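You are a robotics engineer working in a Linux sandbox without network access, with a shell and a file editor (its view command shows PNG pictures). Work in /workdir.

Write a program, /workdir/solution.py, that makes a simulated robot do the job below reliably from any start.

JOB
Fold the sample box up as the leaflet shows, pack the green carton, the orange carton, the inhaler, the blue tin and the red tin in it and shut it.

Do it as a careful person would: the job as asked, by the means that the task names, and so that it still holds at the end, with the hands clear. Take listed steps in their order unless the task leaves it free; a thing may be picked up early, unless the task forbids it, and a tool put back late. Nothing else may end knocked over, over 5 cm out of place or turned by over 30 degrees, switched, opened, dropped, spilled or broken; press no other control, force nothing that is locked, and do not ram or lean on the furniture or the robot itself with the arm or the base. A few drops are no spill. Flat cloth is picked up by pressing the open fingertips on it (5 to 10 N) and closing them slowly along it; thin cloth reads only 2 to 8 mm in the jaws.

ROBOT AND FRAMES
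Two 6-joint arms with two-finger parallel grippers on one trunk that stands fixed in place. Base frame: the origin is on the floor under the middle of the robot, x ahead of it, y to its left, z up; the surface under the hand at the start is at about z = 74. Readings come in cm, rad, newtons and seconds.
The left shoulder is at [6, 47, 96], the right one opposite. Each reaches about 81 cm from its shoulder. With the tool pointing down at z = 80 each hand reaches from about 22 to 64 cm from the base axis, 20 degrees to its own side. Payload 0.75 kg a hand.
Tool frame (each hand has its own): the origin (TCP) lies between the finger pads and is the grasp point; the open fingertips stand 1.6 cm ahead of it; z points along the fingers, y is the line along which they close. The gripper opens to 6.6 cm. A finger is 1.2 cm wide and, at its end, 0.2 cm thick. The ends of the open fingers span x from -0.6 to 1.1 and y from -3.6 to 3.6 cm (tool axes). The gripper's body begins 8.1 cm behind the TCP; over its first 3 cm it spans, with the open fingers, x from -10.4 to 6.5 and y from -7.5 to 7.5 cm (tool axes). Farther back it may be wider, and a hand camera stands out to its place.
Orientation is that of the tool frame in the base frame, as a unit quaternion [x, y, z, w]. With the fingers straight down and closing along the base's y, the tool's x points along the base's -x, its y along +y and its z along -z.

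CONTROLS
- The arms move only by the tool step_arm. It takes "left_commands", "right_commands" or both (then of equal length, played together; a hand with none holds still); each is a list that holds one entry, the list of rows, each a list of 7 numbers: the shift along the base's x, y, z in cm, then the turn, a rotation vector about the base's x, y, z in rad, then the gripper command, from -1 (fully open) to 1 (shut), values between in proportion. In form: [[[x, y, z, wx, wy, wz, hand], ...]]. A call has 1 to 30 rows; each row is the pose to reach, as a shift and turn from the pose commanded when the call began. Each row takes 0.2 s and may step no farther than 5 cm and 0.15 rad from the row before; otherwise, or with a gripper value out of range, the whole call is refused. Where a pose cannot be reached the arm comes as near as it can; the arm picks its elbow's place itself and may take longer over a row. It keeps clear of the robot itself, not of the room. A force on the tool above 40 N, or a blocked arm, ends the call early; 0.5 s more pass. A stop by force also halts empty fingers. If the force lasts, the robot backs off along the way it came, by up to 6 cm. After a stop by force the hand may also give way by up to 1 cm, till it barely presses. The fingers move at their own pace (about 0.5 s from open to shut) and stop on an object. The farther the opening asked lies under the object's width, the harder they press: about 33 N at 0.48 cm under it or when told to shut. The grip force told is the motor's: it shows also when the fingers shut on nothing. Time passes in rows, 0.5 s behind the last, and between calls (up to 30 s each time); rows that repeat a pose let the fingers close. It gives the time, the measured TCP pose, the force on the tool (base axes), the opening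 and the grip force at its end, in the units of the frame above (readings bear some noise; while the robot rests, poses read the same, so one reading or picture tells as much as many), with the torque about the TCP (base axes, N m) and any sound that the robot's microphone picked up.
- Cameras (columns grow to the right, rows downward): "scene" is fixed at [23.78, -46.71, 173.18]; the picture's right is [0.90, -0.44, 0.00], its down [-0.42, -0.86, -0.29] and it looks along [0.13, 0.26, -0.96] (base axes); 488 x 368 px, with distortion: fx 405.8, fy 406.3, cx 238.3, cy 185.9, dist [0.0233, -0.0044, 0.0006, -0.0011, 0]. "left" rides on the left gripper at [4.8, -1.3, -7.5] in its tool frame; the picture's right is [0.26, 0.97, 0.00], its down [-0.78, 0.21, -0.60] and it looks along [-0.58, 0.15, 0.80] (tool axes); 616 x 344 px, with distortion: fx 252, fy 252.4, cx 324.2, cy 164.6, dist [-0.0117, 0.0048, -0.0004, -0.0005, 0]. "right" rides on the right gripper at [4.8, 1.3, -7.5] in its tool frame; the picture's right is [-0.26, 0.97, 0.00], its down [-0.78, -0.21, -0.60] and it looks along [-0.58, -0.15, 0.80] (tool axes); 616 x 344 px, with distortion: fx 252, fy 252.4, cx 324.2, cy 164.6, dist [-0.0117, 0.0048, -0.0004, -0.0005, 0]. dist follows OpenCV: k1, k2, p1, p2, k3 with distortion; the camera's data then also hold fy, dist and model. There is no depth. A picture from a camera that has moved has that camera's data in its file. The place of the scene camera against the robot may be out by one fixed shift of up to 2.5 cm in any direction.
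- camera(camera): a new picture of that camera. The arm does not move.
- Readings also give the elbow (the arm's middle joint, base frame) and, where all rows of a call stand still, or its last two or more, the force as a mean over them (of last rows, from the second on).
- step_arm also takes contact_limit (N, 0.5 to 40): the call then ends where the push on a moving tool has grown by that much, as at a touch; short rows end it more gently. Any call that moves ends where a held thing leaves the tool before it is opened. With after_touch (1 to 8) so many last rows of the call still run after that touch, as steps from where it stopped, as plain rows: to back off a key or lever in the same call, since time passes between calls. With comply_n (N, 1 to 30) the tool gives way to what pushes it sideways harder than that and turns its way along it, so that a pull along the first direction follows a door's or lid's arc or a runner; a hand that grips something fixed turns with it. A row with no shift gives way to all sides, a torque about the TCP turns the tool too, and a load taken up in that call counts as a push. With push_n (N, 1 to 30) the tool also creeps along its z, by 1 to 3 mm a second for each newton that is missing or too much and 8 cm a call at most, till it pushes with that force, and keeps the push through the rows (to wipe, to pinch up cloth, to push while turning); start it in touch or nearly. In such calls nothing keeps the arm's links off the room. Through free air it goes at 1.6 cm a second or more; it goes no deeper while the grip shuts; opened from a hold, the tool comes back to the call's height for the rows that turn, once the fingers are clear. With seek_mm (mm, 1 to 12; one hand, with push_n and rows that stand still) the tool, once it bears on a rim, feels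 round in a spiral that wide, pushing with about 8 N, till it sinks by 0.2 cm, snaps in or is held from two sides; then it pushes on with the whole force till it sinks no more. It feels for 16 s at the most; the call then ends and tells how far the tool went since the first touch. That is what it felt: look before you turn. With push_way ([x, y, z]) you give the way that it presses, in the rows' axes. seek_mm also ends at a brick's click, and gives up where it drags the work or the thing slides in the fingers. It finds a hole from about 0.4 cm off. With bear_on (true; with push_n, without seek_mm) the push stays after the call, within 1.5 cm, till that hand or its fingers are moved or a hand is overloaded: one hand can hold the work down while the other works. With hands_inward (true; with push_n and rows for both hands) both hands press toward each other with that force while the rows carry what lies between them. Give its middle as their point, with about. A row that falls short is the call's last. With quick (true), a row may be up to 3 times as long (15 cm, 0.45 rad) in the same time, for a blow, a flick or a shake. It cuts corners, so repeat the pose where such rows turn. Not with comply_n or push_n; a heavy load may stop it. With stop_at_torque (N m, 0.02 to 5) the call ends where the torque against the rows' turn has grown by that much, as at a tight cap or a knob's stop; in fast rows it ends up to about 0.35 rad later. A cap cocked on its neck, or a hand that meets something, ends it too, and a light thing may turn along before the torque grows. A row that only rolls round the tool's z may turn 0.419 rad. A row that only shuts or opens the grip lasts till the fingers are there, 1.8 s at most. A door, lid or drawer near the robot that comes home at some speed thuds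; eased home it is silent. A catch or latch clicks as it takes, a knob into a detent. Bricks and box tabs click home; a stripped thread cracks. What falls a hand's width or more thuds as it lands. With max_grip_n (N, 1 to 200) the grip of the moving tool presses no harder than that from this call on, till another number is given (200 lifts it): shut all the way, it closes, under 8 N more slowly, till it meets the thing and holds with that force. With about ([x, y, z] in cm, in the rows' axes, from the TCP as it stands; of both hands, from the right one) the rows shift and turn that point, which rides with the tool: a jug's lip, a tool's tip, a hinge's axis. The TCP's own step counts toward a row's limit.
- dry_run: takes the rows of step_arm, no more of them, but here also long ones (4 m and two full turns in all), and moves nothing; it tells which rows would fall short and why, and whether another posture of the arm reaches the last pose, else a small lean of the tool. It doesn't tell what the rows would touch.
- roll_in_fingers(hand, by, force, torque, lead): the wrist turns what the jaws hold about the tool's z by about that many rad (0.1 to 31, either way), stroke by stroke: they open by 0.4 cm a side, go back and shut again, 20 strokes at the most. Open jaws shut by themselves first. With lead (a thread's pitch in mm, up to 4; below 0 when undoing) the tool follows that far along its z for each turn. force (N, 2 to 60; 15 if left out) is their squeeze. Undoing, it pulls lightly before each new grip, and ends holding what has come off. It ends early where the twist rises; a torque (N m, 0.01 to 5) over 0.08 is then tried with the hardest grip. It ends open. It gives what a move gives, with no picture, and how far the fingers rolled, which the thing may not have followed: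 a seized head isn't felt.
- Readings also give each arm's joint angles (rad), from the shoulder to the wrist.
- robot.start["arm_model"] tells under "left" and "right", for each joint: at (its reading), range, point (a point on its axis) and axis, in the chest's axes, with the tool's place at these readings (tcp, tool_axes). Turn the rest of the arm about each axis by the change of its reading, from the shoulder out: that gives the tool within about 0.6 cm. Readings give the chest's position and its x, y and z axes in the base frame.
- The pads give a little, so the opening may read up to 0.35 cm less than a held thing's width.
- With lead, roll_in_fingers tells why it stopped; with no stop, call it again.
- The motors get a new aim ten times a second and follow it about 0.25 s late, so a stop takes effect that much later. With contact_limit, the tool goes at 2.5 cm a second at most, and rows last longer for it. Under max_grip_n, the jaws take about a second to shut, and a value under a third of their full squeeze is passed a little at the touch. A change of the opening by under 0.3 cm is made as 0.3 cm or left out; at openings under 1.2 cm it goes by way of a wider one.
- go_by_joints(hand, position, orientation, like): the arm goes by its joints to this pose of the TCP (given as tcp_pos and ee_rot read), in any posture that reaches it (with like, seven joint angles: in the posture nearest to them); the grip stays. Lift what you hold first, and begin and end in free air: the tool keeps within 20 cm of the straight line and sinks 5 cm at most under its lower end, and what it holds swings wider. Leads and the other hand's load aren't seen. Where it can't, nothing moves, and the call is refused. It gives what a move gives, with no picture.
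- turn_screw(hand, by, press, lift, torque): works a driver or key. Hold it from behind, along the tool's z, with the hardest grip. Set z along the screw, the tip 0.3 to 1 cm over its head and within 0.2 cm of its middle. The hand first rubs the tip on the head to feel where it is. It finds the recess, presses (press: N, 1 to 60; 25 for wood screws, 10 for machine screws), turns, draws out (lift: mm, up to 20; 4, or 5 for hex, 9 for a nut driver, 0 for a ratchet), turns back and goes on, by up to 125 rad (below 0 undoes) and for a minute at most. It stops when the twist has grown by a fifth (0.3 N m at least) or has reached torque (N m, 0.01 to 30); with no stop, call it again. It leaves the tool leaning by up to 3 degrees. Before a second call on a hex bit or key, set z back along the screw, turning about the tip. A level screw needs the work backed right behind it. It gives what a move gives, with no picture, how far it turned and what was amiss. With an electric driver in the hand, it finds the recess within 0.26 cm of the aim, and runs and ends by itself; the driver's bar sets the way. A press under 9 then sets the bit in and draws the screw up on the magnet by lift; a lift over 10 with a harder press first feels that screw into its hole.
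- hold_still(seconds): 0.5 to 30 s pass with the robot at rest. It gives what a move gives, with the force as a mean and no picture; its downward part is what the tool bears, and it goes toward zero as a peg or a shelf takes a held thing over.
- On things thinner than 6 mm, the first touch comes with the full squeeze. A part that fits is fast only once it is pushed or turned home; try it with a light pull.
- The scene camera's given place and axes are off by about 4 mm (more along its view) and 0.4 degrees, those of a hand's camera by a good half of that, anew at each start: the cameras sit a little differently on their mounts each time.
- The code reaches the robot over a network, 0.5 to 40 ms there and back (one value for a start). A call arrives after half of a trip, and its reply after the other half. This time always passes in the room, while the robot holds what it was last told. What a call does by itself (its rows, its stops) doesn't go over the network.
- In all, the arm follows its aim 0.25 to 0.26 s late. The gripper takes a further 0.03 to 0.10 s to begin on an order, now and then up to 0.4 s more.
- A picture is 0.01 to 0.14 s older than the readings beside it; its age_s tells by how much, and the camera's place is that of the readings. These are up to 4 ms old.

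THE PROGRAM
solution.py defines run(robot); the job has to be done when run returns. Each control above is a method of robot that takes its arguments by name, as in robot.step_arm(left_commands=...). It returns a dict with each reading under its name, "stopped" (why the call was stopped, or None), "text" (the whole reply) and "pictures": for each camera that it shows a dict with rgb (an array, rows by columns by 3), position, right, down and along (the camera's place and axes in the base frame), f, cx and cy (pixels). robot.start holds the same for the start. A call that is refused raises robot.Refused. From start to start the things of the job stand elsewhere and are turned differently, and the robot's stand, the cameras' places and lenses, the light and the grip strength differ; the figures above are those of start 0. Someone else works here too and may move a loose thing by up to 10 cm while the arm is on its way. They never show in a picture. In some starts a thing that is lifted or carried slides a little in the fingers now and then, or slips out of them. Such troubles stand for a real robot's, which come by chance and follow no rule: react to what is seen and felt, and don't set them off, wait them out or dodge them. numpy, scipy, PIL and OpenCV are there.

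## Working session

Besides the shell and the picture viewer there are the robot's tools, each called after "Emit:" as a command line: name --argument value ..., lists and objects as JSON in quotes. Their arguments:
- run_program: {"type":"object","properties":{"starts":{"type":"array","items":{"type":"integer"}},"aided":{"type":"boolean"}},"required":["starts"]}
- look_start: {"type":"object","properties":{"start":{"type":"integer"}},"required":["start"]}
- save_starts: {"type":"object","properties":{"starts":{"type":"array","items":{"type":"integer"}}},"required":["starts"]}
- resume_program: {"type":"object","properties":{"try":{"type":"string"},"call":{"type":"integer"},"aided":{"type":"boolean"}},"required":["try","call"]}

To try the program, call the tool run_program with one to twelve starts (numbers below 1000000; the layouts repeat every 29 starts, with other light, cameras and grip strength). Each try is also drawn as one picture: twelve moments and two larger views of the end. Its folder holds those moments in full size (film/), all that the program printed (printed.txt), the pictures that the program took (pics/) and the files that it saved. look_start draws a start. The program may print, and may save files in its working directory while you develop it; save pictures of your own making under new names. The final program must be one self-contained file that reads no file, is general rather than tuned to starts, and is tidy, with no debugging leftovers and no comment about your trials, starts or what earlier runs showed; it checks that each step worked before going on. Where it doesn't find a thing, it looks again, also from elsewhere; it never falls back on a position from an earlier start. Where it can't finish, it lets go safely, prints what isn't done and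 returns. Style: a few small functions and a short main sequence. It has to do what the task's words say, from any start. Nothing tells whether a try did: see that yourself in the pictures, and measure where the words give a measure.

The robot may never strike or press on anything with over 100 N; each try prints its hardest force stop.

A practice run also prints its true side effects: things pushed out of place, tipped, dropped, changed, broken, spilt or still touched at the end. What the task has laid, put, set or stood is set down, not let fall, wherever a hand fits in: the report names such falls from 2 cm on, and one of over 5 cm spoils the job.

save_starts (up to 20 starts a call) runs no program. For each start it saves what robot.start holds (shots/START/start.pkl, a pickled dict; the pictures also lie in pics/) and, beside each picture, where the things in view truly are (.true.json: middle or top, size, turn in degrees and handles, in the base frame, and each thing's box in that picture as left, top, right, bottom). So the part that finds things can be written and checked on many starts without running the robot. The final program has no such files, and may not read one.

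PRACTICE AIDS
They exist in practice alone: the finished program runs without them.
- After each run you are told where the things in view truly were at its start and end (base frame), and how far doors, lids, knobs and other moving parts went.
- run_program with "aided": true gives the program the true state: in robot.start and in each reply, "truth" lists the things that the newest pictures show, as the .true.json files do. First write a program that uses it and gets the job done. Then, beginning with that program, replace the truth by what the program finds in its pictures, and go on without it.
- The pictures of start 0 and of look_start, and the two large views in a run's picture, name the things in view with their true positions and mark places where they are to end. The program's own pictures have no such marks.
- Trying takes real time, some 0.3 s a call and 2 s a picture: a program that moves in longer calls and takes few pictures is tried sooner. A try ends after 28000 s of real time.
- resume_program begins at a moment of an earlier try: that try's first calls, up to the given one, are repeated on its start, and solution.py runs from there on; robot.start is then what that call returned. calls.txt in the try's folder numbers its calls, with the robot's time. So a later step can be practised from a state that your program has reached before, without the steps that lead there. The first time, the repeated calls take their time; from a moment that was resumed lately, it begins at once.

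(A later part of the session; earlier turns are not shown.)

```bash
cd /workdir; cat dev/core.py
```

```text
import re

import cv2
import numpy as np
from numpy.linalg import inv, norm
from scipy.spatial.transform import Rotation

X, Y, Z = np.eye(3)
DEG = np.pi / 180
TABLE = 74.0


# ---------------------------------------------------------------- geometry

def rot(v):
    return cv2.Rodrigues(np.asarray(v, float))[0]


def rotvec(R):
    return Rotation.from_matrix(R).as_rotvec()


def pose(R=np.eye(3), p=(0, 0, 0)):
    T = np.eye(4)
    T[:3, :3], T[:3, 3] = R, p
    return T


def twist(d):
    return pose(rot(d[:3]), d[3:])


def at(T, p):
    return np.asarray(p, float) @ T[:3, :3].T + T[:3, 3]


def turn(axis, angle, point):
    """The motion that turns about a line."""
    R, point = rot(np.asarray(axis) * angle), np.asarray(point, float)
    return pose(R, point - R @ point)


def shift(*p):
    return pose(p=p)


def unit(v):
    return np.asarray(v, float) / norm(v)


def between(A, B, f):
    return pose(rot(rotvec(B[:3, :3] @ A[:3, :3].T) * f) @ A[:3, :3], A[:3, 3] + (B[:3, 3] - A[:3, 3]) * f)


def fractions(count):
    count = max(1, int(np.ceil(count)))
    return np.arange(1, count + 1) / count


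# ---------------------------------------------------------------- arm kinematics (sign: right 1, left -1)

LIMITS = np.array([[-3.05, 3.05], [-1.81, 1.22], [0.035, 3.1], [-3.05, 3.05], [-1.83, 2.19], [-3.05, 3.05]])
LINKS = ((0, 0, 0), (6, 0, 30), (0, 0, 30), (0, 0, 0), (0, 0, 0), (0, 0, 19.97))
MOUNT = {'right': twist([-0.448, -0.582, 1.759, 4.8, 1.3, -7.5]), 'left': twist([-0.544, -0.418, 1.264, 4.8, -1.3, -7.5])}
SIGN = {'right': 1, 'left': -1}


def chain(sign, q):
    """The frames behind each joint; the last is the tool's."""
    T, frames = shift(6, -47 * sign, 96), []
    for axis, angle, link in zip((Z * sign, Y, Y, Z * sign, Y, Z * sign), q, LINKS):
        R = rot(axis * angle)
        T = T @ pose(R, R @ link)
        frames.append(T)
    return frames


def fk(sign, q):
    return chain(sign, q)[-1]


def ik(sign, T):
    """Joint angles, elbow up. Beyond its reach the arm is taken as stretched."""
    w = T[:3, 3] - LINKS[5][2] * T[:3, 2] - (6, -47 * sign, 96)
    upper, bend = np.hypot(6, 30), np.arctan2(6, 30)
    elbow = np.arccos(np.clip((w @ w - upper ** 2 - 900) / (60 * upper), -1, 1))
    lift = np.arctan2(np.hypot(w[0], w[1]), w[2]) - np.arctan2(30 * np.sin(elbow), upper + 30 * np.cos(elbow))
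    waist = np.arctan2(w[1], w[0])
    M = (rot(Z * waist) @ rot(Y * (lift + elbow))).T @ T[:3, :3]
    roll, pitch, spin = np.arctan2(M[1, 2], M[0, 2]), np.arccos(np.clip(M[2, 2], -1, 1)), np.arctan2(M[2, 1], -M[2, 0])
    return np.array([waist * sign, lift - bend, elbow + bend, roll * sign, pitch, spin * sign])


# ---------------------------------------------------------------- the box: u across, v toward the front wall, z up

CARD = 0.3


def _panels():
    """name: (parent, point on the crease, crease axis, outline of the flat blank)"""
    def both(*pts):
        return list(pts) + [(-u, v) for u, v in pts[::-1]]
    P = {'base': (None, (0, 0), X, both((9.15, -7.16), (9.15, 7.16))),
         'front': ('base', (0, 7.16), X, both((9.3, 7.16), (9.3, 12.06))),
         'top': ('front', (0, 12.06), X, both((8.86, 12.06), (8.86, 12.74))),
         'inner': ('top', (0, 12.74), X, both((8.86, 12.74), (8.57, 17.43))),
         'back': ('base', (0, -7.16), -X, both((9.15, -12.04), (9.15, -7.16))),
         'lid': ('back', (0, -12.04), -X, both((8.68, -25.36), (8.68, -12.04))),
         'flap': ('lid', (0, -25.36), -X, both((7.0, -29.35), (8.17, -25.36)))}
    for s, n in ((1, 'far '), (-1, 'near ')):
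        def one(*pts):
            return [(s * u, v) for u, v in pts][::s]
        P[n + 'side'] = ('base', (s * 9.15, 0), -s * Y, one((9.15, -6.83), (14.02, -6.83), (14.02, 6.83), (9.15, 6.83)))
        P[n + 'front ear'] = (n + 'side', (0, 6.83), X,
                              one((9.45, 6.83), (13.83, 6.83), (13.83, 10.8), (12.83, 12.79), (9.45, 12.79)))
        P[n + 'back ear'] = (n + 'side', (0, -6.83), -X,
                             one((9.45, -12.49), (12.83, -12.49), (13.83, -10.5), (13.83, -6.83), (9.45, -6.83)))
        P[n + 'wing'] = ('lid', (s * 8.68, 0), -s * Y, one((8.68, -24.65), (12.74, -23.07), (12.74, -17.2), (11.69, -15.15),
                                                          (10.42, -13.51), (9.6, -13.0), (8.68, -12.75)))
        P[n + 'tab'] = ('inner', (0, 17.43), X, one((3.35, 17.41), (6.75, 17.41), (6.65, 17.73), (3.45, 17.73)))
    return P


PANELS = _panels()
NAMES = list(PANELS)
OUTLINE, STEP, LINE = range(3)


def panel_frames(angles):
    """For each panel, the motion from the flat blank (its mid-plane at z = 0) into the box frame."""
    F = []
    for (parent, point, axis, _), angle in zip(PANELS.values(), angles):
        F.append(F[NAMES.index(parent)] @ turn(axis, angle, (*point, 0)) if parent else shift(0, 0, CARD / 2))
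    return np.array(F)


class Edges:
    """Points along the card's edges, creases and slots, and the faces that hide them."""

    def __init__(self):
        self.faces, rows = [], []
        self.moved_by = np.zeros((len(NAMES), len(NAMES)))
        for k, (name, (parent, point, axis, outline)) in enumerate(PANELS.items()):
            if parent:
                self.moved_by[k] = self.moved_by[NAMES.index(parent)]
                self.moved_by[k, k] = 1
            A = np.c_[np.array(outline), np.zeros(len(outline))]
            D = np.roll(A, -1, 0) - A
            N = np.cross(D / norm(D, axis=1)[:, None], Z)
            self.faces.append((np.r_[N, [Z, -Z]], np.r_[(N * A).sum(1), CARD / 2, CARD / 2]))
            for a, d, n in zip(A, D, N):
                crease = parent not in (None, 'front', 'top', 'inner') and abs(n @ axis) + abs((a - (*point, 0)) @ n) < 0.01
                count = max(1, int(norm(d) / 0.6))
                rows += [[k, *(a + d * (i + 0.5) / count + Z * up * CARD / 2), *unit(d), *n, up, crease and up > 0]
                         for i in range(count) for up in (1, -1)]
        rows += [[0, s * u, 6.45, 0.05, *X, *Y, 1, 2] for s in (1, -1) for u in np.linspace(3.8, 6.3, 5)]
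        rows = np.array(rows)
        self.panel, self.point, self.along, self.out = rows[:, 0].astype(int), rows[:, 1:4], rows[:, 4:7], rows[:, 7:10]
        self.up, self.crease, self.slot = rows[:, 10], rows[:, 11] == 1, rows[:, 11] == 2

    def cast(self, F, eye, rays):
        depth = np.full(len(rays), np.inf)
        for T, (N, offset) in zip(F, self.faces):
            N = N @ T[:3, :3].T
            slope = rays @ N.T + 1e-12
            t = (offset - N @ (eye - T[:3, 3])) / slope
            enter, leave = np.where(slope < 0, t, 0).max(1), np.where(slope > 0, t, np.inf).min(1)
            depth = np.where(enter < leave, np.minimum(depth, enter), depth)
        return depth

    def visible(self, pic, C, angles):
        """The edges that a camera at C (box frame) sees: pixels, normals, kinds, widths and Jacobians."""
        F = panel_frames(angles)
        R = F[self.panel, :3, :3]
        P, along, out = (np.einsum('nij,nj->ni', R, v) for v in (self.point, self.along, self.out))
        P += F[self.panel, :3, 3]
        eye, face = C[:3, 3], R[:, :, 2] * self.up[:, None]
        view = P - eye
        a, b, dist = (face * view).sum(1), (out * view).sum(1), norm(view, axis=1)
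        line = (self.crease & (np.abs(angles[self.panel]) < 0.15) | self.slot) & (a < 0)
        q = view @ C[:3, :3]
        px = pixels(pic, q)
        i = np.flatnonzero((line | (a * b < 0) & ~self.slot) & (q[:, 2] > 2) & inside(pic, px, 4))
        i = i[self.cast(F, eye, view[i] / dist[i, None]) > dist[i] - np.where(self.slot[i], 0.35, 0.05)]
        side = np.cross(along[i], view[i])
        slant = norm(side, axis=1)
        side *= (np.sign(((out + face)[i] * side).sum(1)) / slant)[:, None]
        tangent, across, outward = (pixels(pic, q[i] + 0.05 * v @ C[:3, :3]) - px[i] for v in (along[i], out[i], side))
        n = tangent[:, ::-1] * (-1, 1)
        n *= (np.sign((n * outward).sum(1)) / norm(n, axis=1))[:, None]
        behind = np.array([self.cast(F, eye, view[i] / dist[i, None] + side * off)
                           for off in (1 / pic['f'], 3 / pic['f'] + 0.4 / dist[i, None])])
        step = (behind > dist[i] + 0.8).all(0) & np.isfinite(behind[0])
        kind = np.select([line[i], np.isinf(behind).all(0), step], [LINE, OUTLINE, STEP], -1)
        width = np.where(kind == LINE, np.maximum(1, np.abs((across * n).sum(1)) * 2.9), 1)
        keep = (kind >= 0) & (slant > 0.25 * dist[i])
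        i, n = i[keep], n[keep]
        g = pic['f'] / q[i, 2:] * np.c_[n, -(n * q[i, :2]).sum(1) / q[i, 2]]
        axes = np.array([T[:3, :3] @ p[2] for T, p in zip(F, PANELS.values())])
        points = np.array([at(T, (*p[1], 0)) for T, p in zip(F, PANELS.values())])
        by_angle = np.einsum('nkj,nj->nk', np.cross(axes, P[i, None] - points), g @ C[:3, :3].T) * self.moved_by[self.panel[i]]
        return px[i], n, kind[keep], width[keep], np.c_[np.cross(g, q[i]), -g], by_angle, self.panel[i]


EDGES = Edges()


# ---------------------------------------------------------------- pictures

def pixels(pic, q):
    x, y = q[..., 0] / q[..., 2], q[..., 1] / q[..., 2]
    k1, k2, p1, p2 = pic.get('dist', np.zeros(4))[:4]
    r = np.minimum(x * x + y * y, 4)
    d = 1 + k1 * r + k2 * r * r
    return np.stack([pic['f'] * (x * d + 2 * p1 * x * y + p2 * (r + 2 * x * x)) + pic['cx'],
                     pic.get('fy', pic['f']) * (y * d + p1 * (r + 2 * y * y) + 2 * p2 * x * y) + pic['cy']], -1)


def inside(pic, px, margin):
    return ((px > margin) & (px < np.array(pic['rgb'].shape[1::-1]) - 1 - margin)).all(-1)


def given_pose(pic):
    u, _, v = np.linalg.svd(np.array([pic['right'], pic['down'], pic['along']]).T)
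    return pose(u @ v, pic['position'])


def channels(pic):
    """Brownness, brightness and a mask of the robot's dark parts."""
    im = cv2.GaussianBlur(pic['rgb'].astype(np.float32), (0, 0), 0.8) + 6
    brown, top = np.log(im[..., 0] / im[..., 2]), im.max(2)
    dark = ((top < 85) & (brown < 0.3) | (top < 40)).astype(np.uint8)
    dark = cv2.dilate(cv2.morphologyEx(dark, cv2.MORPH_OPEN, np.ones((5, 5))), np.ones((7, 7)))
    return np.dstack([brown, np.log(im.mean(2)), dark]).astype(np.float32)


def match(img, px, n, kind, width, reach):
    """Search along each normal. Gives the offset, whether an edge was found, and whether the place is in view."""
    s = np.arange(-reach - 4, reach + 4.01, 0.5)
    profile = 0
    for o in (-1.5, 0, 1.5):
        m = (px[:, None] + (n[:, None] * s[:, None] + n[:, None, ::-1] * (-o, o)) * width[:, None, None]).astype(np.float32)
        profile = profile + cv2.remap(img, m[..., 0], m[..., 1], cv2.INTER_LINEAR, borderValue=(0, 0, 9)) / 3

    def tap(channel, *offsets):
        return np.array([profile[:, 8 + k:len(s) - 8 + k, channel] for k in offsets])
    flanks = tap(1, -7, 7)
    e = np.choose(kind[:, None], [(tap(0, -3, -2) - tap(0, 2, 3)).mean(0) / 0.1, np.abs(tap(1, -2) - tap(1, 2))[0] / 0.06,
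                                  ((flanks.min(0) + flanks.mean(0)) / 2 - tap(1, 0)[0]) / 0.035])
    hidden, s = tap(2, -3, 0, 3).sum(0) > 0.01, s[8:-8]
    peak = (e >= np.roll(e, 1, 1)) & (e > np.roll(e, -1, 1)) & (e > 1) & ~hidden
    score = peak * np.minimum(e, 3) * np.exp(-0.85 * (s / reach) ** 2)
    j, r = score[:, 1:-1].argmax(1) + 1, np.arange(len(px))
    a, b, c = e[r, j - 1], e[r, j], e[r, j + 1]
    seen = ~hidden[:, len(s) // 2]
    return (s[j] + 0.25 * np.clip((a - c) / np.minimum(a - 2 * b + c, -1e-6), -1, 1)) * width, (score[r, j] > 0) & seen, seen


# ---------------------------------------------------------------- what is known: calibration, box pose, crease angles

class Belief:
    """A Kalman filter over joint offsets, camera mounts, the box's pose and its crease angles."""
    JOINTS = {'right': slice(0, 6), 'left': slice(12, 18)}
    CAMERA = {'right': slice(6, 12), 'left': slice(18, 24), 'scene': slice(24, 30)}
    BOX, ANGLES = slice(30, 36), slice(36, 36 + len(NAMES))

    def __init__(self):
        arm = np.r_[np.array([1, 0.6, 0.6, 2, 1.5, 2.5]) * DEG, [0.3 * DEG] * 3, [0.3] * 3]
        sd = np.r_[arm, arm, [0.5 * DEG] * 3, [1.5] * 3, np.full(6 + len(NAMES), 1e-4)]
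        self.x, self.P = np.zeros(len(sd)), np.diag(sd ** 2)

    def reset(self, index, value, sd):
        self.P[index, :] = self.P[:, index] = 0
        self.x[index], self.P[index, index] = value, sd ** 2

    def place(self, x, y, yaw, sd, sd_yaw):
        for k, (value, s) in enumerate(((0, 1e-4), (0, 1e-4), (yaw, sd_yaw), (x, sd), (y, sd), (TABLE, 1e-3))):
            self.reset(self.BOX.start + k, value, s)

    def nudged(self, sd, sd_yaw):
        """The box may have slid on the table."""
        k = self.BOX.start + np.arange(2, 5)
        self.P[k, k] += np.array([sd_yaw * DEG, sd, sd]) ** 2

    def expect(self, name, degrees, sd):
        self.reset(self.ANGLES.start + NAMES.index(name), degrees * DEG, sd * DEG)

    def angle(self, name):
        return self.x[self.ANGLES][NAMES.index(name)] / DEG

    def doubt(self, name):
        return np.sqrt(np.diag(self.P)[self.ANGLES][NAMES.index(name)]) / DEG

    def box(self, x=None):
        b = (self.x if x is None else x)[self.BOX]
        return pose(rot(Z * b[2]) @ rot((b[0], b[1], 0)), b[3:])

    def panel(self, name):
        return panel_frames(self.x[self.ANGLES])[NAMES.index(name)]

    def camera(self, name, pic, x=None):
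        """Where the camera that took this picture truly was."""
        x = self.x if x is None else x
        C = given_pose(pic)
        if name in SIGN:
            read = C @ inv(MOUNT[name])
            q = ik(SIGN[name], read)
            C = fk(SIGN[name], q + x[self.JOINTS[name]]) @ inv(fk(SIGN[name], q)) @ C
        return C @ twist(x[self.CAMERA[name]])

    def fit(self, name, pic, reaches):
        """Fit the box to a picture. Gives the new state, its covariance, and how well the edges were met."""
        img, size = channels(pic), len(self.x)
        play = np.repeat([0.08 * DEG, 0.04] if name in SIGN else [0.01 * DEG, 0.01], 3)
        W = np.diag(np.r_[np.zeros(size), play ** -2.])
        W[:size, :size] = inv(self.P)
        x0 = np.r_[self.x, np.zeros(6)]

        def view(x):
            return inv(self.box(x)) @ self.camera(name, pic, x) @ twist(x[size:])
        x, back = x0.copy(), inv(view(x0))
        A = np.zeros((6, len(x)))
        for k in np.r_[self.JOINTS.get(name, []), self.CAMERA[name], self.BOX, size:size + 6].astype(int):
            D = back @ view(x0 + 1e-5 * (np.arange(len(x)) == k))
            A[:, k] = np.array([D[2, 1], D[0, 2], D[1, 0], *D[:3, 3]]) / 1e-5
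        for reach in reaches:
            px, n, kind, width, by_camera, by_angle, panel = EDGES.visible(pic, view(x), x[self.ANGLES])
            if len(px) < 5:
                return None
            offset, found, seen = match(img, px, n, kind, width, reach)
            J = by_camera @ A
            J[:, self.ANGLES] = by_angle
            dx = np.zeros(len(x))
            for k in range(5):
                sd = max(0.7, reach / (2 + k)) * np.sqrt(width)
                w = (found & ((kind == OUTLINE) | (reach <= 10))) / (1 + ((offset - J @ dx) / sd) ** 2) ** 2 / (4 * sd ** 2)
                H = J.T @ (J * w[:, None]) + W
                dx = np.linalg.solve(H, J.T @ (w * offset) - W @ (x - x0))
            x += dx
        met = found & (np.abs(offset - J @ dx) < 1.5 * np.sqrt(width))
        return dict(x=x[:size], P=inv(H)[:size, :size], px=px, kind=kind, met=met, seen=seen, panel=panel)

    def update(self, name, pic, reaches=(14, 10, 7, 4, 3, 3)):
        f = self.fit(name, pic, reaches)
        if f:
            self.x, self.P = f['x'], (f['P'] + f['P'].T) / 2
        return f


# ---------------------------------------------------------------- moving

OPEN, TIP = 6.6, np.array([0.2, 0, 1.6])
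SAG = np.array([0.145, 0.145, 0.145, 0.6, 0.45, 0.6]) * DEG     # a joint's give, for each N m of the arm's weight
SOFT = np.array([0.19, 0.19, 0.19, 0.6, 0.5, 0.6]) * DEG        # and for each N m of a push
STICK = np.array([0.13, 0.22, 0.25, 0.2, 0.24, 0.19]) * DEG     # what friction holds back without load
RUB = np.array([0.05, 0.09, 0.055, 0.1, 0.1, 0.1]) * DEG        # and for each N m


def loads(sign, q, push, finger):
    """The joints' torques from the arm's weight, and from a push of the fingertip that lies `finger` along y."""
    F = [shift(6, -47 * sign, 96)] + chain(sign, q)
    p = np.array([T[:3, 3] for T in F])
    axes = np.array([T[:3, :3] @ axis for T, axis in zip(F, (Z * sign, Y, Y, Z * sign, Y, Z * sign))])

    def torques(last, point, force):
        return (axes * np.cross(point - p[:6], force)).sum(1) * (np.arange(6) <= last) / 100
    weight = torques(1, p[1:3].mean(0), -7.8 * Z) + torques(2, p[2:4].mean(0), -7.8 * Z) + torques(5, at(F[6], -11 * Z), -8.3 * Z)
    return weight, torques(5, at(F[6], TIP + finger * Y), -push)


class Arm:
    """Moves the true tool along poses, leading each joint by what its give and its friction hold back."""

    def __init__(self, robot, belief, side):
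        self.robot, self.belief, self.side, self.sign = robot, belief, side, SIGN[side]
        self.reading, self.width = robot.start, robot.start[side + '_gripper_width']
        self.wanted, self.drag, self.push, self.crept = self.joints(), np.zeros(6), np.zeros(3), False
        self.aim = fk(self.sign, self.wanted - SAG * loads(self.sign, self.wanted, self.push, 0)[0])

    def joints(self):
        return np.delete(self.reading[self.side + '_joint angles'], 2)

    def offsets(self):
        return self.belief.x[Belief.JOINTS[self.side]]

    def pose(self):
        return fk(self.sign, self.joints() + self.offsets())

    @property
    def goal(self):
        return fk(self.sign, self.wanted + self.offsets())

    def opening(self):
        return self.reading[self.side + '_gripper_width']

    def move(self, *stops, speed=12, push=(0, 0, 0), finger=0, free=False, rest=0, holding=False, **options):
        """Go through the stops: poses, openings, or (pose, opening). Gives False if the robot stopped short."""
        rows, A, w0, drag, pushed, push = [], self.goal, self.width, self.drag, self.push, np.array(push, float)
        q0 = self.joints() if free else self.wanted
        for stop in stops:
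            B, w1 = stop if isinstance(stop, tuple) else (A, stop) if np.isscalar(stop) else (stop, w0)
            d, r = B[:3, 3] - A[:3, 3], rotvec(B[:3, :3] @ A[:3, :3].T)
            for f in fractions(max(norm(d) / (0.2 * speed), norm(r) / min(0.13, 0.02 * speed), norm(push - pushed) / 10,
                                   abs(w1 - w0) / (0.2 * speed))):
                q = ik(self.sign, between(A, B, f)) - self.offsets()
                weight, load = loads(self.sign, q, pushed + (push - pushed) * f, finger)
                lead = -SOFT * load if push.any() else q - q0
                drag, q0 = np.clip(drag + lead / (0.1 * DEG), -1, 1), q
                aim = fk(self.sign, q - SAG * weight - SOFT * load + drag * (STICK + RUB * np.abs(weight)))
                last = rows[-1][0] if rows else self.aim
                far = max(norm(aim[:3, 3] - last[:3, 3]) / 4.8, norm(rotvec(aim[:3, :3] @ last[:3, :3].T)) / 0.14)
                rows += [(between(last, aim, g), w0 + (w1 - w0) * f, q, drag) for g in fractions(far)]
            A, w0, pushed = B, w1, push
        rows += rows[-1:] * max(rest, int(rows[-1][1] != (rows[-2][1] if rows[1:] else self.width)))
        rows = [(T, w, q, drag) for (T, _, q, drag), w in zip(rows, [self.width] + [row[1] for row in rows])]
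        while rows:
            part, rows = rows[:30], rows[30:]
            commands = [[*(T[:3, 3] - self.aim[:3, 3]), *rotvec(T[:3, :3] @ self.aim[:3, :3].T),
                         float(np.clip(1 - 2 * w / OPEN, -1, 1))] for T, w, _, _ in part]
            self.reading = self.robot.step_arm(**{self.side + '_commands': [commands]}, **options)
            (self.aim, self.width, self.wanted, self.drag), self.push = part[-1], push
            if self.reading['stopped'] or 'out of reach' in self.reading['text']:
                self.wanted, self.push = self.joints(), np.zeros(3)
                sag = 0 if self.reading['stopped'] else SAG * loads(self.sign, self.wanted, self.push, 0)[0]
                self.aim = fk(self.sign, self.wanted - sag)
                let_go = re.search(r'row (\d+).*left the tool', self.reading['stopped'] or '')
                if holding or not let_go:
                    return False
                rows = part[max(0, min(int(let_go[1]), len(part)) - 2):] + rows
        self.crept |= 'push_n' in options
        if free:
            read, meant = fk(self.sign, self.joints()), fk(self.sign, self.wanted)
            miss = np.clip(read[:3, 3] - meant[:3, 3], -1.5, 1.5) * (0.35, 0.35, 0.9 if self.crept else 0.35)
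            self.aim = pose(self.aim[:3, :3] @ rot(0.35 * rotvec(meant[:3, :3].T @ read[:3, :3])), self.aim[:3, 3] + miss)
            self.crept = False
        return True

    def press(self, *stops, force=13, **options):
        """Move while bearing down on the table."""
        return self.move(*stops, push=-(force + 2) * Z, push_n=force, push_way=[0, 0, -1], **options)

    def follow(self, *stops, tolerance=0.15, tries=3, **options):
        """Move against a load, leaning into it by as much as the tool trails."""
        for _ in range(tries):
            if not self.move(*stops, **options):
                return False
            miss, stops = fk(self.sign, self.joints())[:3, 3] - fk(self.sign, self.wanted)[:3, 3], (self.goal,)
            if norm(miss) < tolerance:
                break
            self.aim = shift(*miss * min(0.7, 0.4 / norm(miss))) @ self.aim
        return True

    def settle(self, tolerance=0.12):
        """In free air: correct till the tool is where it is meant to be."""
        for _ in range(4):
            if norm(self.pose()[:3, 3] - self.goal[:3, 3]) < tolerance:
                break
            self.move(self.goal, free=True)
```

```bash
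cd /workdir; cat dev/fold.py; cat dev/devkit.py
```

```text
from devkit import *
import sys
def crease(name, along):
    """Frame on the table at a flat panel's crease: x outward, y along the crease."""
    _, point, axis, _ = PANELS[name]
    out=np.cross(axis,Z)*-1
    return pose(np.array([out,np.cross(Z,out),Z]).T, np.array([*point,0.])+np.abs(axis)*along)
class W:
    def __init__(s,robot,ck):
        sys.stdout=open('log.txt','w',buffering=1)
        s.d=d=Dev(robot,ck); s.R,s.L=d.R,d.L; s.tr=Track(d); s.tr(); s.robot=d.robot; s.old={}
    def st(s,a,label,C=np.eye(4)):
        s.tr(); Bi=inv(s.d.b.box()@C); T=Bi@a.pose(); w=a.opening()/2
        f=lambda p:'(%.1f %.1f %.1f)'%tuple(p)
        t=truth(s.robot); head,_,tail=t.partition('|'); new=dict(x.split('=') for x in tail.split())
        ch=' '.join('%s=%.0f'%(k,float(v)) for k,v in new.items() if abs(float(v)-float(s.old.get(k,0)))>0.9); s.old.update({k:v for k,v in new.items() if abs(float(v)-float(s.old.get(k,0)))>0.9})
        print(s.robot.n,'t%.0f'%s.robot.last.get('t',0),label,f(at(T,TIP-Y*w)),f(at(T,TIP+Y*w)),'w%.2f g%.0f'%(a.opening(),a.reading[a.side+'_grip_force']),'F(%.0f %.0f %.0f)'%tuple(Bi[:3,:3]@a.reading[a.side+'_wrist_force']),head.replace('box ','').replace(' tilt 0',''),ch)
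    def ang(s,n):
        if os.getcwd()=='/tmp/mock': s.old[n,]=s.old.get((n,),-18)+18*(1+(n not in('top','inner'))*(s.old.get((n,),-1)>=0)); return s.old[n,]
        for cam in ('right','scene','left',None):
            try: return tang(s.robot,n)
            except IndexError:
                if cam: s.pic(cam)
        print('unseen',n); return float(s.old.get(SHORT[n],82 if 'side' in n else 0))
    def pic(s,cam='left',label=''): s.d.look(cam,label,fit=False)
def S(C,side,phi,w,u,z=0.3):
    y=np.array([np.cos(phi*DEG),0,np.sin(phi*DEG)])
    return C@tool((y[2],0,-y[0]),-y*side,(u,0,z),side*w/2)
def pick_side(R,f):
    def cost(side):
        q=np.array([ik(R.sign,T) for T in f(side)])
        return 10*(np.abs(q[:,5]).max()>2.85 or np.ptp(q[:,5])>3.5)+0.5*np.abs(q[:,5]).max()+0.3*abs(q[0,5]-R.joints()[5])
    return min((1,-1),key=cost)
def travel(R,T,w,z=83):
    """Up, over and down to a place above T, rolling the way the wrist can."""
    A=R.goal; up=lambda T:pose(T[:3,:3],(*T[:2,3],max(T[2,3],z+1.6)))
    qa,qb=ik(R.sign,up(A)),ik(R.sign,up(T))
    way=[pose(fk(R.sign,qa+(qb-qa)*f)[:3,:3],between(up(A),up(T),f)[:3,3]) for f in (1/3,2/3,1)]
    need(R.move(up(A),*[(P,w) for P in way],(T,w),free=True,speed=20))
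class Stop(Exception): pass
def need(ok):
    if not ok: raise Stop()
def stroke(k,C0,L,th,side,first=True,zt=81,tilt=47,N=15):
    R=k.R; C=k.tr()@C0; edge=L*np.cos(th*DEG)+0.15*np.sin(th*DEG)
    def low(p,w,u,dz=0): return S(C,side,p,w,u,max(0.3,-w*np.sin(p*DEG))+dz),w
    def pivot(): return at(inv(C)@R.pose(),TIP+Y*side*R.opening()/2)[0]
    u=edge+0.5-6.6
    if first: travel(R,low(-4.5,6.6,u,2)[0],6.6,zt)
    need(R.move(low(-4.5,6.6,u,0.8),free=True))
    need(R.press(*[low(-4.5,6.6,u)]*3,low(-4.5,6.6,u-0.7),low(-4.5,6.6,u-1.4),force=4,speed=4)); k.st(R,'edge',C0)
    u=pivot()
    need(R.press(low(-4.5,6.6,u),*[low(p,6.6-0.8*f,u+0.2*f) for p,f in zip(np.linspace(-4,-0.5,6),fractions(6))],force=N,speed=5,max_grip_n=11)); k.st(R,'caught',C0)
    w=R.opening(); u=pivot(); R.width=0
    ok=R.press((S(C,side,tilt,w-0.8,u),0),force=N,speed=7,finger=side*w/2,rest=8,holding=True); k.st(R,'stroke',C0)
    w=R.width=R.opening(); u=pivot()
    if ok and w>2: need(R.move((S(C,side,tilt-3,w+0.4,u),w+0.4),(S(C,side,5,6.6,u),6.6),push=-8*Z,finger=side*3,max_grip_n=200))
    else: need(R.move(shift(0,0,1.5)@R.pose()))
    need(R.move((S(C,side,0,6.6,u,1.8),6.6),max_grip_n=200,free=True)); k.st(R,'open',C0)
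def fork(k,C0,L,th,side,first=False,zt=81,tilt=50):
    R=k.R; C=k.tr()@C0; edge=L*np.cos(th*DEG)+0.15*np.sin(th*DEG); a=min(2.5,5.9-edge)
    if first: travel(R,S(C,side,-2,6.6,-a,2),6.6,zt)
    need(R.move((S(C,side,-2,6.6,-a,0.6),6.6),free=True))
    need(R.move((S(C,side,-7,3.5,-0.5,0.7),3.5),(S(C,side,0,0.3,-0.15,0.7),0.3),0,speed=6,max_grip_n=200)); k.st(R,'forked',C0)
    def bent(p): return S(C,side,p,0.3,-0.15-0.6*np.sin(p*DEG),0.7)
    need(R.move(bent(tilt),rest=12,speed=8)); k.st(R,'bent',C0)
    need(R.move(bent(0),(S(C,side,-5,3,-1.0,1.2),3),speed=10)); k.st(R,'open',C0)
def fourbar(k,C0,L,th,side,end=150,first=False,zt=81,N=18,r=3.2,amax=4.8):
    R=k.R; C=k.tr()@C0; edge=L*np.cos(th*DEG)+0.15*np.sin(th*DEG); a=min(amax,5.9-edge)
    def on(t):
        v=np.array([r*np.cos(t*DEG)+0.15*np.sin(t*DEG)+a,r*np.sin(t*DEG)-0.15*np.cos(t*DEG)-0.15]); w=norm(v)
        return S(C,side,np.arctan2(v[1],v[0])/DEG,w,-a),w
    way=[on(t) for t in np.linspace(85,end,6)]
    if first: travel(R,S(C,side,0,6.6,-a,7),6.6,zt)
    need(R.move((S(C,side,2,6.6,-a,0.8),6.6),free=True))
    need(R.press(*[S(C,side,2,6.6,-a)]*2,(S(C,side,5,a+1.2,-a),a+1.2),way[0],force=4,speed=6,finger=side*3)); k.st(R,'around',C0)
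    need(R.press(*way[:4],force=13,speed=5,finger=side*1.5)); k.st(R,'half',C0)
    need(R.press(*way[3:],force=N,speed=4,finger=side*0,rest=12)); k.st(R,'fourbar',C0)
    need(R.move(way[2],way[0],(S(C,side,10,6.6,-a),6.6),push=-10*Z,finger=side*2))
    need(R.move(S(C,side,0,6.6,-a,1.5))); k.st(R,'open',C0)
def lift(k,name,along,L,goal=70,angle=None,zt=81,tilt=50,**kw):
    R=k.R; C0=crease(name,along); angle=angle or (lambda:k.ang(name))
    side=pick_side(R,lambda s:[S(k.tr()@C0,s,p,6.6,0) for p in (0,45)])
    for n in range(6):
        th=angle()
        if th>goal: return
        if th<26: stroke(k,C0,L,th,side,n==0,zt)
        elif th<65: fork(k,C0,L,th,side,n==0,zt,tilt)
        else: fourbar(k,C0,L,th,side,first=n==0,zt=zt,**kw)
    raise Stop()
def ear(k,name,end=138,r=3.0,N=15):
    R=k.R; su=1 if 'far' in name else -1; sv=1 if 'front' in name else -1
    def polar(th,r): return np.array([su*(9.15-r*np.sin(th*DEG)),sv*(6.83+r*np.cos(th*DEG)),0])
    out=4.68*np.cos(max(65,k.ang(name.split()[0]+' side'))*DEG)+2.1
    Pv=polar(end+4,r); B=k.tr(); du=abs(Pv[0]-su*(9.15+out)); dv=np.sqrt(6.6**2-du**2)-(6.83-abs(Pv[1]))
    th0,r0=-np.arctan2(out,dv)/DEG,np.hypot(out,dv)
    def T(side,f,z=0.3):
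        v=polar(th0+(end-4-th0)*f,r0+(r-r0)*min(1,2*f)**2)-Pv; w=min(6.6,norm(v))
        return S(B@pose(rot(Z*np.arctan2(v[1],v[0])),Pv),side,4-8*max(0,f-0.8)*5,w,0,z),w
    side=pick_side(R,lambda s:[T(s,t)[0] for t in (0,1)])
    travel(R,T(side,0,6.5)[0],6.6,82.5); R.settle(0.2)
    need(R.move(T(side,0,1.2),free=True)); need(R.move(T(side,0),speed=5,push=-6*Z,finger=side*3)); k.st(R,'touch')
    way=[T(side,t) for t in np.linspace(0,1,12)]
    need(R.press(*way,force=N,finger=side*1.5,rest=12,speed=9)); k.st(R,'swept')
    need(R.move(*way[-2:-8:-1],push=-8*Z,finger=side*1.5)); k.st(R,'back')
    need(R.move(shift(0,0,7)@R.goal)); k.st(R,'up')
def drag(k,dx,dy=0):
    B=k.tr(); side=pick_side(k.R,lambda s:[S(B,s,0,6.6,0)]); T=S(B,side,0,6.6,-3.3)
    travel(k.R,shift(0,0,1)@T,6.6,81); need(k.R.move(T,speed=5))
    need(k.R.press(T,shift(dx,dy,0)@T,force=6,speed=8)); need(k.R.move(shift(0,0,2)@k.R.goal)); k.st(k.R,'dragged')

def carry(k,goal,name='far side',along=0,zt=84):
    R=k.R; C0=crease(name,along); th=k.ang(name); B=k.tr()
    def T(B,side,w): return S(B@C0,side,0,w,2.6*np.cos(th*DEG)-w/2,2.6)
    side=pick_side(R,lambda s:[T(B,s,3),T(goal,s,3)])
    if norm((R.goal-T(B,side,3))[:3])>3: travel(R,shift(0,0,3)@T(B,side,3),3,zt)
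    need(R.move((T(B,side,3),3),0)); need(R.move(T(goal,side,0.3),speed=8)); need(R.move(3,shift(0,0,3.5)@T(goal,side,3))); k.st(R,'carried')
def scan(k):
    R=k.R; rb=k.robot._r
    for side in (1,-1):
        out=[]
        for y in (-5,-15,-25,-35,-45,-55):
            C=pose(rot(Z*np.pi),(0,y,74)); lo,hi=18,32
            for it in range(5):
                x=(lo+hi)/2; T=S(shift(x,0,0)@C,side,-4.5,6.6,-1.4,0.52); up=shift(3,0,12)@T; A=R.aim
                qa,qb=ik(1,shift(0,0,12)@A),ik(1,up)
                rows=[[*(P[:3,3]-A[:3,3]),*rotvec(P[:3,:3]@A[:3,:3].T),-1] for P in [fk(1,qa+(qb-qa)*f) for f in (0,.33,.67,1)]+[T]]
                t=rb.dry_run(right_commands=[rows])['text']
                if 'body' in t or 'short by' in t: lo=x
                else: hi=x
            out.append(round(hi,1))
        print('crease min x',side,out,t[:200])

def firm(k,name,L=4.87):
    R=k.R; C0=crease(name,0); th=k.ang(name); C=k.tr()@C0
    if th>80: return
    side=pick_side(R,lambda s:[S(C,s,0,3,0)])
    travel(R,S(C,side,0,5,L*np.cos(th*DEG)-3,5.5),5,82.5)
    need(R.move((S(C,side,0,5,-1.2,1),5),(S(C,side,0,0.3,-0.15,1),0.3),0,S(C,side,14,0.3,-0.35,1),rest=6)); k.st(R,'firm',C0)
    need(R.move((S(C,side,0,4,-1.5,1.5),4),shift(0,0,5)@S(C,side,0,4,-1.5,1.5))); k.st(R,'open',C0)
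def vfold(k):
    R=k.R; C0=shift(0,0.34,0)@crease('top',0); ang=lambda:k.ang('top')+k.ang('inner')
    side=pick_side(R,lambda s:[S(k.tr()@C0,s,p,6.6,0) for p in (0,45)])
    for n in range(6):
        th=ang()
        if th>80: return
        if th<30: stroke(k,C0,5.03,th,side,n==0,82.5)
        elif th<62: fork(k,C0,5.03,th,side,n==0,82.5,tilt=47)
        else: fourbar(k,C0,5.03,th,side,first=n==0,zt=82.5,end=152)
    raise Stop()
def fwall(k):
    R=k.R; C0=crease('front',0)
    side=pick_side(R,lambda s:[S(k.tr()@C0,s,p,6.6,0) for p in (0,45)])
    for n in range(4):
        th=k.ang('front')
        if th>40: return
        stroke(k,C0,5.55-0.55*min(1,th/30),th,side,n==0,82.5)
    raise Stop()

def roll(k,path,first=True):
    R=k.R; C0=shift(0,-7.16,0)@crease('front',0); C=k.tr()@C0
    side=pick_side(R,lambda s:[S(C,s,p,6.6,0) for p in (0,30)])
    for n,(v,z,p,w) in enumerate(path):
        T=S(C,side,p,w,v,z)
        if n==0 and first: travel(R,T,w,85)
        else: need(R.move((T,w),speed=5))
        k.st(R,'roll',C0)
def e2(a): return np.array([np.cos(a*DEG),np.sin(a*DEG)])
def tuck(k,p0=-44,bite=1.1,T1=214,first=True,split=True):
    R=k.R; C0=shift(0,-7.16,0)@crease('front',0); C=k.tr()@C0
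    F0=k.ang('front'); top=k.ang('top'); T0=F0+top+k.ang('inner')
    side=pick_side(R,lambda s:[S(C,s,p,6.6,0) for p in (-45,0,45)])
    def edge(F,T): return np.array([7.16,0.15])+4.9*e2(F)+0.68*e2(min(T-4,F+100))+4.69*e2(T)
    def hand(E,p,w,bite,gap=0):
        tip=E+bite*e2(p-90)-gap*e2(p); return S(C,side,p,w,*tip)
    E0=edge(F0,T0)
    travel(R,hand(E0,p0,6.6,-1.5,0.55),6.6,85); R.settle(0.15)
    need(R.move(hand(E0,p0,6.6,bite,0.55),speed=5)); k.st(R,'round',C0)
    need(R.move(0,max_grip_n=200)); k.st(R,'gripped',C0); w=R.opening()
    if not 4.6<w<5.9 and os.getcwd()!='/tmp/mock': raise Stop()
    def go(way,label):
        ok=R.move(*way,speed=6,holding=label not in('down','shut')); k.st(R,label,C0); need(ok)
    way=[hand(edge(F0+(84-F0)*f,T0+(T1-T0)*f)+(0,0.2),p0+(T1-T0)*f,w,bite) for f in fractions(8)]
    for i in range(4): go(way[2*i:2*i+2],'turn')
    E=edge(84,T1); go([hand(E,p,4.9,bite) for p in (25,10,0)],'upright')
    go([hand(edge(88,232),-5,3.8,bite-0.1)],'down')
    go([S(C,side,-8,2.4,4.9,0.8),S(C,side,0,0.9,6.3,0.9)],'shut')
    R.move(R.goal,rest=5); k.st(R,'held',C0)
    R.width=R.opening(); need(R.move(3,shift(0,0,6)@R.goal)); k.st(R,'open',C0)
def pin(k,v=-3,lean=35,w=3,N=15):
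    R=k.R; B=k.tr(); T=B@tool((0,np.sin(lean*DEG),-np.cos(lean*DEG)),X,(0,v,0.45))
    travel(R,shift(0,0,7)@T,w,84); need(R.move(shift(0,0,0.6)@T,free=True))
    need(R.press(T,T,T,force=5,speed=5)); need(R.press(T,force=N,rest=4,bear_on=True)); k.st(R,'pinned')
def roll2(k):
    L=k.L; C0=shift(0,-7.16,0)@crease('front',0); C=k.tr()@C0; F0=k.ang('front')
    side=pick_side(L,lambda s:[S(C,s,p,6.6,0) for p in (-45,0)])
    def low(P,p,w): return S(C,side,p,w,*(P-w*e2(p))),w
    def wall(F,r): return np.array([7.16,0.15])+r*e2(F)+0.15*e2(F-90)
    def go(label,*way,push=(0,0),**kw):
        ok=L.follow(*way,speed=6,push=C[:3,:3]@(push[0],0,push[1]),**kw); k.st(L,label,C0); need(ok)
    r=3.6; P=wall(F0,r)+0.75*e2(-42)
    travel(L,low(P+5*e2(48),-42,6.6)[0],6.6,86); L.settle(0.2)
    go('around',low(P,-42,6.6))
    go('push',*[low(wall(F,r),-43,6.6) for F in (F0,58,70)])
    go('push',*[low(wall(F,r),-45,6.6) for F in (80,90)])
    def over(T,p,rho=3.9,gap=0):
        U=np.array([6.48,5.05])+rho*e2(T)+0.15*e2(T-90); w=(7.3-U[0])/np.cos(p*DEG)-gap
        return S(C,side,p,w,*U),w
    go('over',low(wall(90,r),-47,6.0),low(wall(90,r),-47,5.6))
    go('160',over(160,-36))
    go('175',over(175,-27))
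    go('190',over(190,-20))
    go('205',over(205,-14))
    go('220',over(220,-9,gap=0.2))
    go('240',over(240,-3,gap=0.3))
    go('255',over(255,0,gap=0.4))
    go('270',over(270,0,gap=1),rest=5,tries=1)
    L.width=L.opening(); go('open',3,tries=1); go('up',shift(0,0,7)@L.goal)

def unpin(k,a):
    a.move(shift(0,0,1.5)@a.pose()); a.move(shift(0,0,8)@a.goal,free=True)
def park(k,a):
    travel(a,pose(DOWN,(32,-32*a.sign,98)),6.6,90)
import pickle, os, time
from core import *
np.set_printoptions(precision=2,suppress=True,linewidth=170)
TRUE={'front':'front wall','top':'wall top','inner':'inner wall','back':'back wall','lid':'lid','flap':'lid flap'}
for a,b in (('far','left'),('near','right')):
    TRUE.update({a+' side':b+' side',a+' front ear':b+' front ear',a+' back ear':b+' back ear',a+' wing':b+' lid wing'})
SHORT={n:''.join(w[0] for w in n.split()).upper() if ' ' in n else n for n in TRUE}
class Proxy:
    def __init__(s,robot,n=0): s._r=robot; s.n=n; s.start=robot.start; s.Refused=robot.Refused; s.last=robot.start; s.log=[]; s.pics=[]; s.before=lambda:None
    def __getattr__(s,name):
        f=getattr(s._r,name)
        def call(**kw):
            s.before(); r=f(**kw); s.n+=1; s.last=r
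            if name=='camera': s.pics.append((s.n,kw['camera'],r['pictures'][kw['camera']],r.get('truth')))
            else:
                s.log.append((s.n,name,kw,{k:v for k,v in r.items() if k!='pictures'}))
                ex=[l for l in r['text'].split('\n') if 'reach' in l or not l.startswith(('left','right','chest','t:','stop'))]
                if r.get('stopped') or ex: print('  !',s.n,(r.get('stopped') or '')[:80],ex)
            return r
        return call
def truth(robot):
    T={t['name'].replace('sample box ',''):t for t in robot.last.get('truth') or []}
    b=T.get('sample box'); s=''
    if b: s='box %s %s tilt %s | '%(b['centre'],round((b['yaw']+360)%360-180),b['tilt'])
    return s+' '.join('%s=%.1f'%(SHORT[n],T[m]['now']) for n,m in TRUE.items() if m in T and abs(T[m]['now'])>0.25)
def believed(b):
    x=b.x[b.BOX]
    return 'box [%.1f %.1f] %.1f | '%(x[3],x[4],x[2]/DEG)+' '.join('%s=%d~%d'%(SHORT[n],round(b.angle(n)),b.doubt(n)) for n in TRUE if abs(b.angle(n))>0.25)
def draw(pic,f,sc=1,label=''):
    im=cv2.resize(np.ascontiguousarray(pic['rgb'][:,:,::-1]),None,fx=sc,fy=sc,interpolation=cv2.INTER_CUBIC)
    if f:
        for p,t,ok,s in zip(f['px'],f['kind'],f['met'],f['seen']):
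            if s: cv2.circle(im,tuple(((p+0.5)*sc-0.5).round().astype(int)),1,((0,255,0),(255,255,0),(0,255,255))[t] if ok else (0,0,255),-1)
    cv2.putText(im,label,(4,16),0,0.55,(255,0,255),2)
    return im
def grid(ims,n):
    ims=list(ims); h=max(i.shape[0] for i in ims); w=max(i.shape[1] for i in ims)
    ims=[cv2.copyMakeBorder(i,0,h-i.shape[0],0,w-i.shape[1],0) for i in ims]
    while len(ims)%n: ims.append(ims[0]*0)
    return np.vstack([np.hstack(ims[i:i+n]) for i in range(0,len(ims),n)])
class Dev:
    def __init__(s,robot,ck=None):
        s.robot=Proxy(robot); s.b=Belief(); s.ims=[]
        s.R=Arm(s.robot,s.b,'right'); s.L=Arm(s.robot,s.b,'left')
        s.snaps={}; s.robot.before=s.snap; s.K=None
        if ck:
            d=pickle.load(open('/workdir/runs/'+(ck if ck.endswith('pkl') else ck+'/snaps.pkl'),'rb'))
            if 'n' not in d:
                s.snaps=d; d=min(d.values(),key=lambda v:abs(v['t']-robot.start['t'])); print('resumed at',d['n'])
                s.snaps={k:v for k,v in s.snaps.items() if k<=d['n']}
            s.robot.n=d['n']; s.b.x,s.b.P=d['x'].copy(),d['P'].copy(); s.K=d.get('K')
            s.R.__dict__.update(d['R']); s.L.__dict__.update(d['L'])
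    def snap(s):
        f=lambda a:{k:({q:w for q,w in v.items() if q not in('pictures','truth','text','arm_model')} if k=='reading' else v) for k,v in a.__dict__.items() if k not in('robot','belief')}
        s.snaps[s.robot.n]=dict(n=s.robot.n,t=s.robot.last.get('t',-99),x=s.b.x.copy(),P=s.b.P.astype(np.float64).copy(),R=f(s.R),L=f(s.L),K=s.K)
    def ck(s,name):
        f=lambda a:{k:v for k,v in a.__dict__.items() if k not in('robot','belief')}
        pickle.dump(dict(n=s.robot.n,x=s.b.x,P=s.b.P,R=f(s.R),L=f(s.L)),open(name+'.pkl','wb')); print('CK',name,s.robot.n)
    def look(s,name,label='',fit=True,**kw):
        pic=s.robot.camera(camera=name)['pictures'][name]
        f=s.b.update(name,pic,**kw) if fit else None
        s.ims.append(draw(pic,f,label='%d %s'%(s.robot.n,label)))
        if fit: print('look',s.robot.n,name,label,*(('met %d/%d'%(f['met'].sum(),f['seen'].sum()),believed(s.b)) if f else ()),'|| TRUE',truth(s.robot))
    def state(s,a,label=''):
        Bi=inv(s.b.box()); T=a.pose()
        print('  ',s.robot.n,label,a.side[0],'tip',at(Bi@T,(0,0,1.6)),'err',Bi[:3,:3]@(T[:3,3]-a.goal[:3,3]),'rot',Bi[:3,:3]@rotvec(T[:3,:3]@a.goal[:3,:3].T)/DEG,'w',a.opening(),'gf',a.reading[a.side+'_grip_force'],'F',Bi[:3,:3]@a.reading[a.side+'_wrist_force'],'|',truth(s.robot))
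    def end(s,n=3):
        if s.ims: cv2.imwrite('views.png',grid(s.ims,n))
        pickle.dump((s.robot.log,s.robot.pics),open('log.pkl','wb'))
        s.snap(); pickle.dump(s.snaps,open('snaps.pkl','wb'))
DOWN=np.diag([-1.,1,-1])
def reach_ok(a,T,m=0.08):
    q=ik(a.sign,T)
    return q[2]>0.45 and np.all(q>LIMITS[:,0]+m) and np.all(q<LIMITS[:,1]-m) and abs(q[3])<1.8 and q[4]>0.3
def calibrate(d,NR=8,NL=6):
    rng=np.random.default_rng(1); R,L=d.R,d.L
    box=[t for t in d.robot.start['truth'] if t['name']=='sample box'][0]; c=np.array(box['centre'])
    d.b.place(c[0],c[1],((box['yaw']+360)%360-180)*DEG,0.3,DEG)
    L.move(pose(DOWN,(32,32,105)),free=True)
    for a,N in ((R,NR),(L,NL)):
        n=0
        for it in range(20000):
            if n>=N: break
            tilt=rng.uniform(-0.6,0.6,2) if a is R else rng.uniform(-0.9,0.9,2)
            Rm=rot([*tilt,0])@rot(Z*rng.uniform(-1.7,1.7))@DOWN
            look=Rm@np.array([-0.42,-0.15*a.sign,0.9])
            if look[2]>-0.7: continue
            cam=c+[*rng.uniform(-6,6,2),0]+(Y*5 if a is L else 0)-look*rng.uniform(22,28)
            p=cam-Rm@np.array([4.8,1.3*a.sign,-7.5]); T=pose(Rm,p); wr=p-20*Rm[:,2]
            if p[2]<82 or p[0]<26 or p[0]>42 or wr[0]>45 or wr[0]<22 or not reach_ok(a,T): continue
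            w=rotvec(Rm@a.goal[:3,:3].T)
            if n and not 0.6<norm(w)<1.4: continue
            if not all(reach_ok(a,pose(rot(w*f)@a.goal[:3,:3],a.goal[:3,3]*(1-f)+p*f)) for f in (0.25,0.5,0.75)): continue
            a.move(T,free=True); err(d,a); d.look(a.side,reaches=(22,22,14,14,8,4,3,3)); n+=1
        a.move(pose(DOWN,(32,-35*a.sign,98)),free=True)
    d.look('scene',reaches=(16,12,8,4,3,3)); print(d.b.x[:30]); d.ims=[]
def tool(z,y,tip,offset=0):
    """The tool pose whose fingers point along z and close along y, with the point `offset` along y from the tips' middle at tip."""
    z=unit(z); y=unit(np.asarray(y,float)-z*(z@y)); R=np.array([np.cross(y,z),y,z]).T
    return pose(R,np.asarray(tip,float)-R@(TIP+Y*offset))
def tips(d,a):
    T=inv(d.b.box())@a.pose(); w=a.opening()/2
    return at(T,TIP-Y*w),at(T,TIP+Y*w)
def watch(d,a,eye,target):
    look=unit(np.array(target,float)-eye); right=unit(np.cross(look,Z)); C=pose(np.array([right,np.cross(look,right),look]).T,eye)
    best=None
    for spin in np.arange(0,360,10)*DEG:
        T=C@pose(rot(Z*spin))@inv(MOUNT[a.side])
        if reach_ok(a,T) and (best is None or T[2,2]<best[2,2]): best=T
    return best
def st(d,a,label=''):
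    Bi=inv(d.b.box()); T=a.pose()
    print(d.robot.n,label,a.side[0],'tips',*tips(d,a),'w',a.opening(),'gf',a.reading[a.side+'_grip_force'],'F',(Bi[:3,:3]@a.reading[a.side+'_wrist_force']).round(),'|',truth(d.robot))
def lean(a,p,deg):
    """Finger direction leaning from the arm's shoulder toward p."""
    h=unit(np.r_[np.asarray(p)[:2]-(6,-47*a.sign),0])
    return h*np.sin(deg*DEG)-Z*np.cos(deg*DEG), np.cross(Z,h)

def err(d,a,label=''):
    T=a.pose(); print(d.robot.n,label,a.side[0],'err',T[:3,3]-a.goal[:3,3],(rotvec(T[:3,:3]@a.goal[:3,:3].T)/DEG).round(1),'dq',(a.joints()-a.wanted)/DEG)
def tbox(robot):
    b=[t for t in robot.last['truth'] if t['name']=='sample box'][0]
    ax=[t for t in robot.last['truth'] if t['name'] in('sample box front wall','sample box back wall','sample box left side','sample box right side')]
    yaw=(b['yaw']-180)*DEG
    if ax:
        a=np.arctan2(ax[0]['axis'][1],ax[0]['axis'][0]); yaw+=(a-yaw+np.pi/4)%(np.pi/2)-np.pi/4
    return pose(rot(Z*yaw),(*b['centre'][:2],74))
def tang(robot,n):
    return [t['now'] for t in robot.last['truth'] if t['name']=='sample box '+TRUE[n]][0]
class Track:
    def __init__(s,d):
        if d.K is None: d.K=d.b.box()@inv(tbox(d.robot))
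        s.d=d; s.K=d.K
    def __call__(s):
        B=s.K@tbox(s.d.robot); s.d.b.x[32:35]=np.arctan2(B[1,0],B[0,0]),B[0,3],B[1,3]; return s.d.b.box()
```

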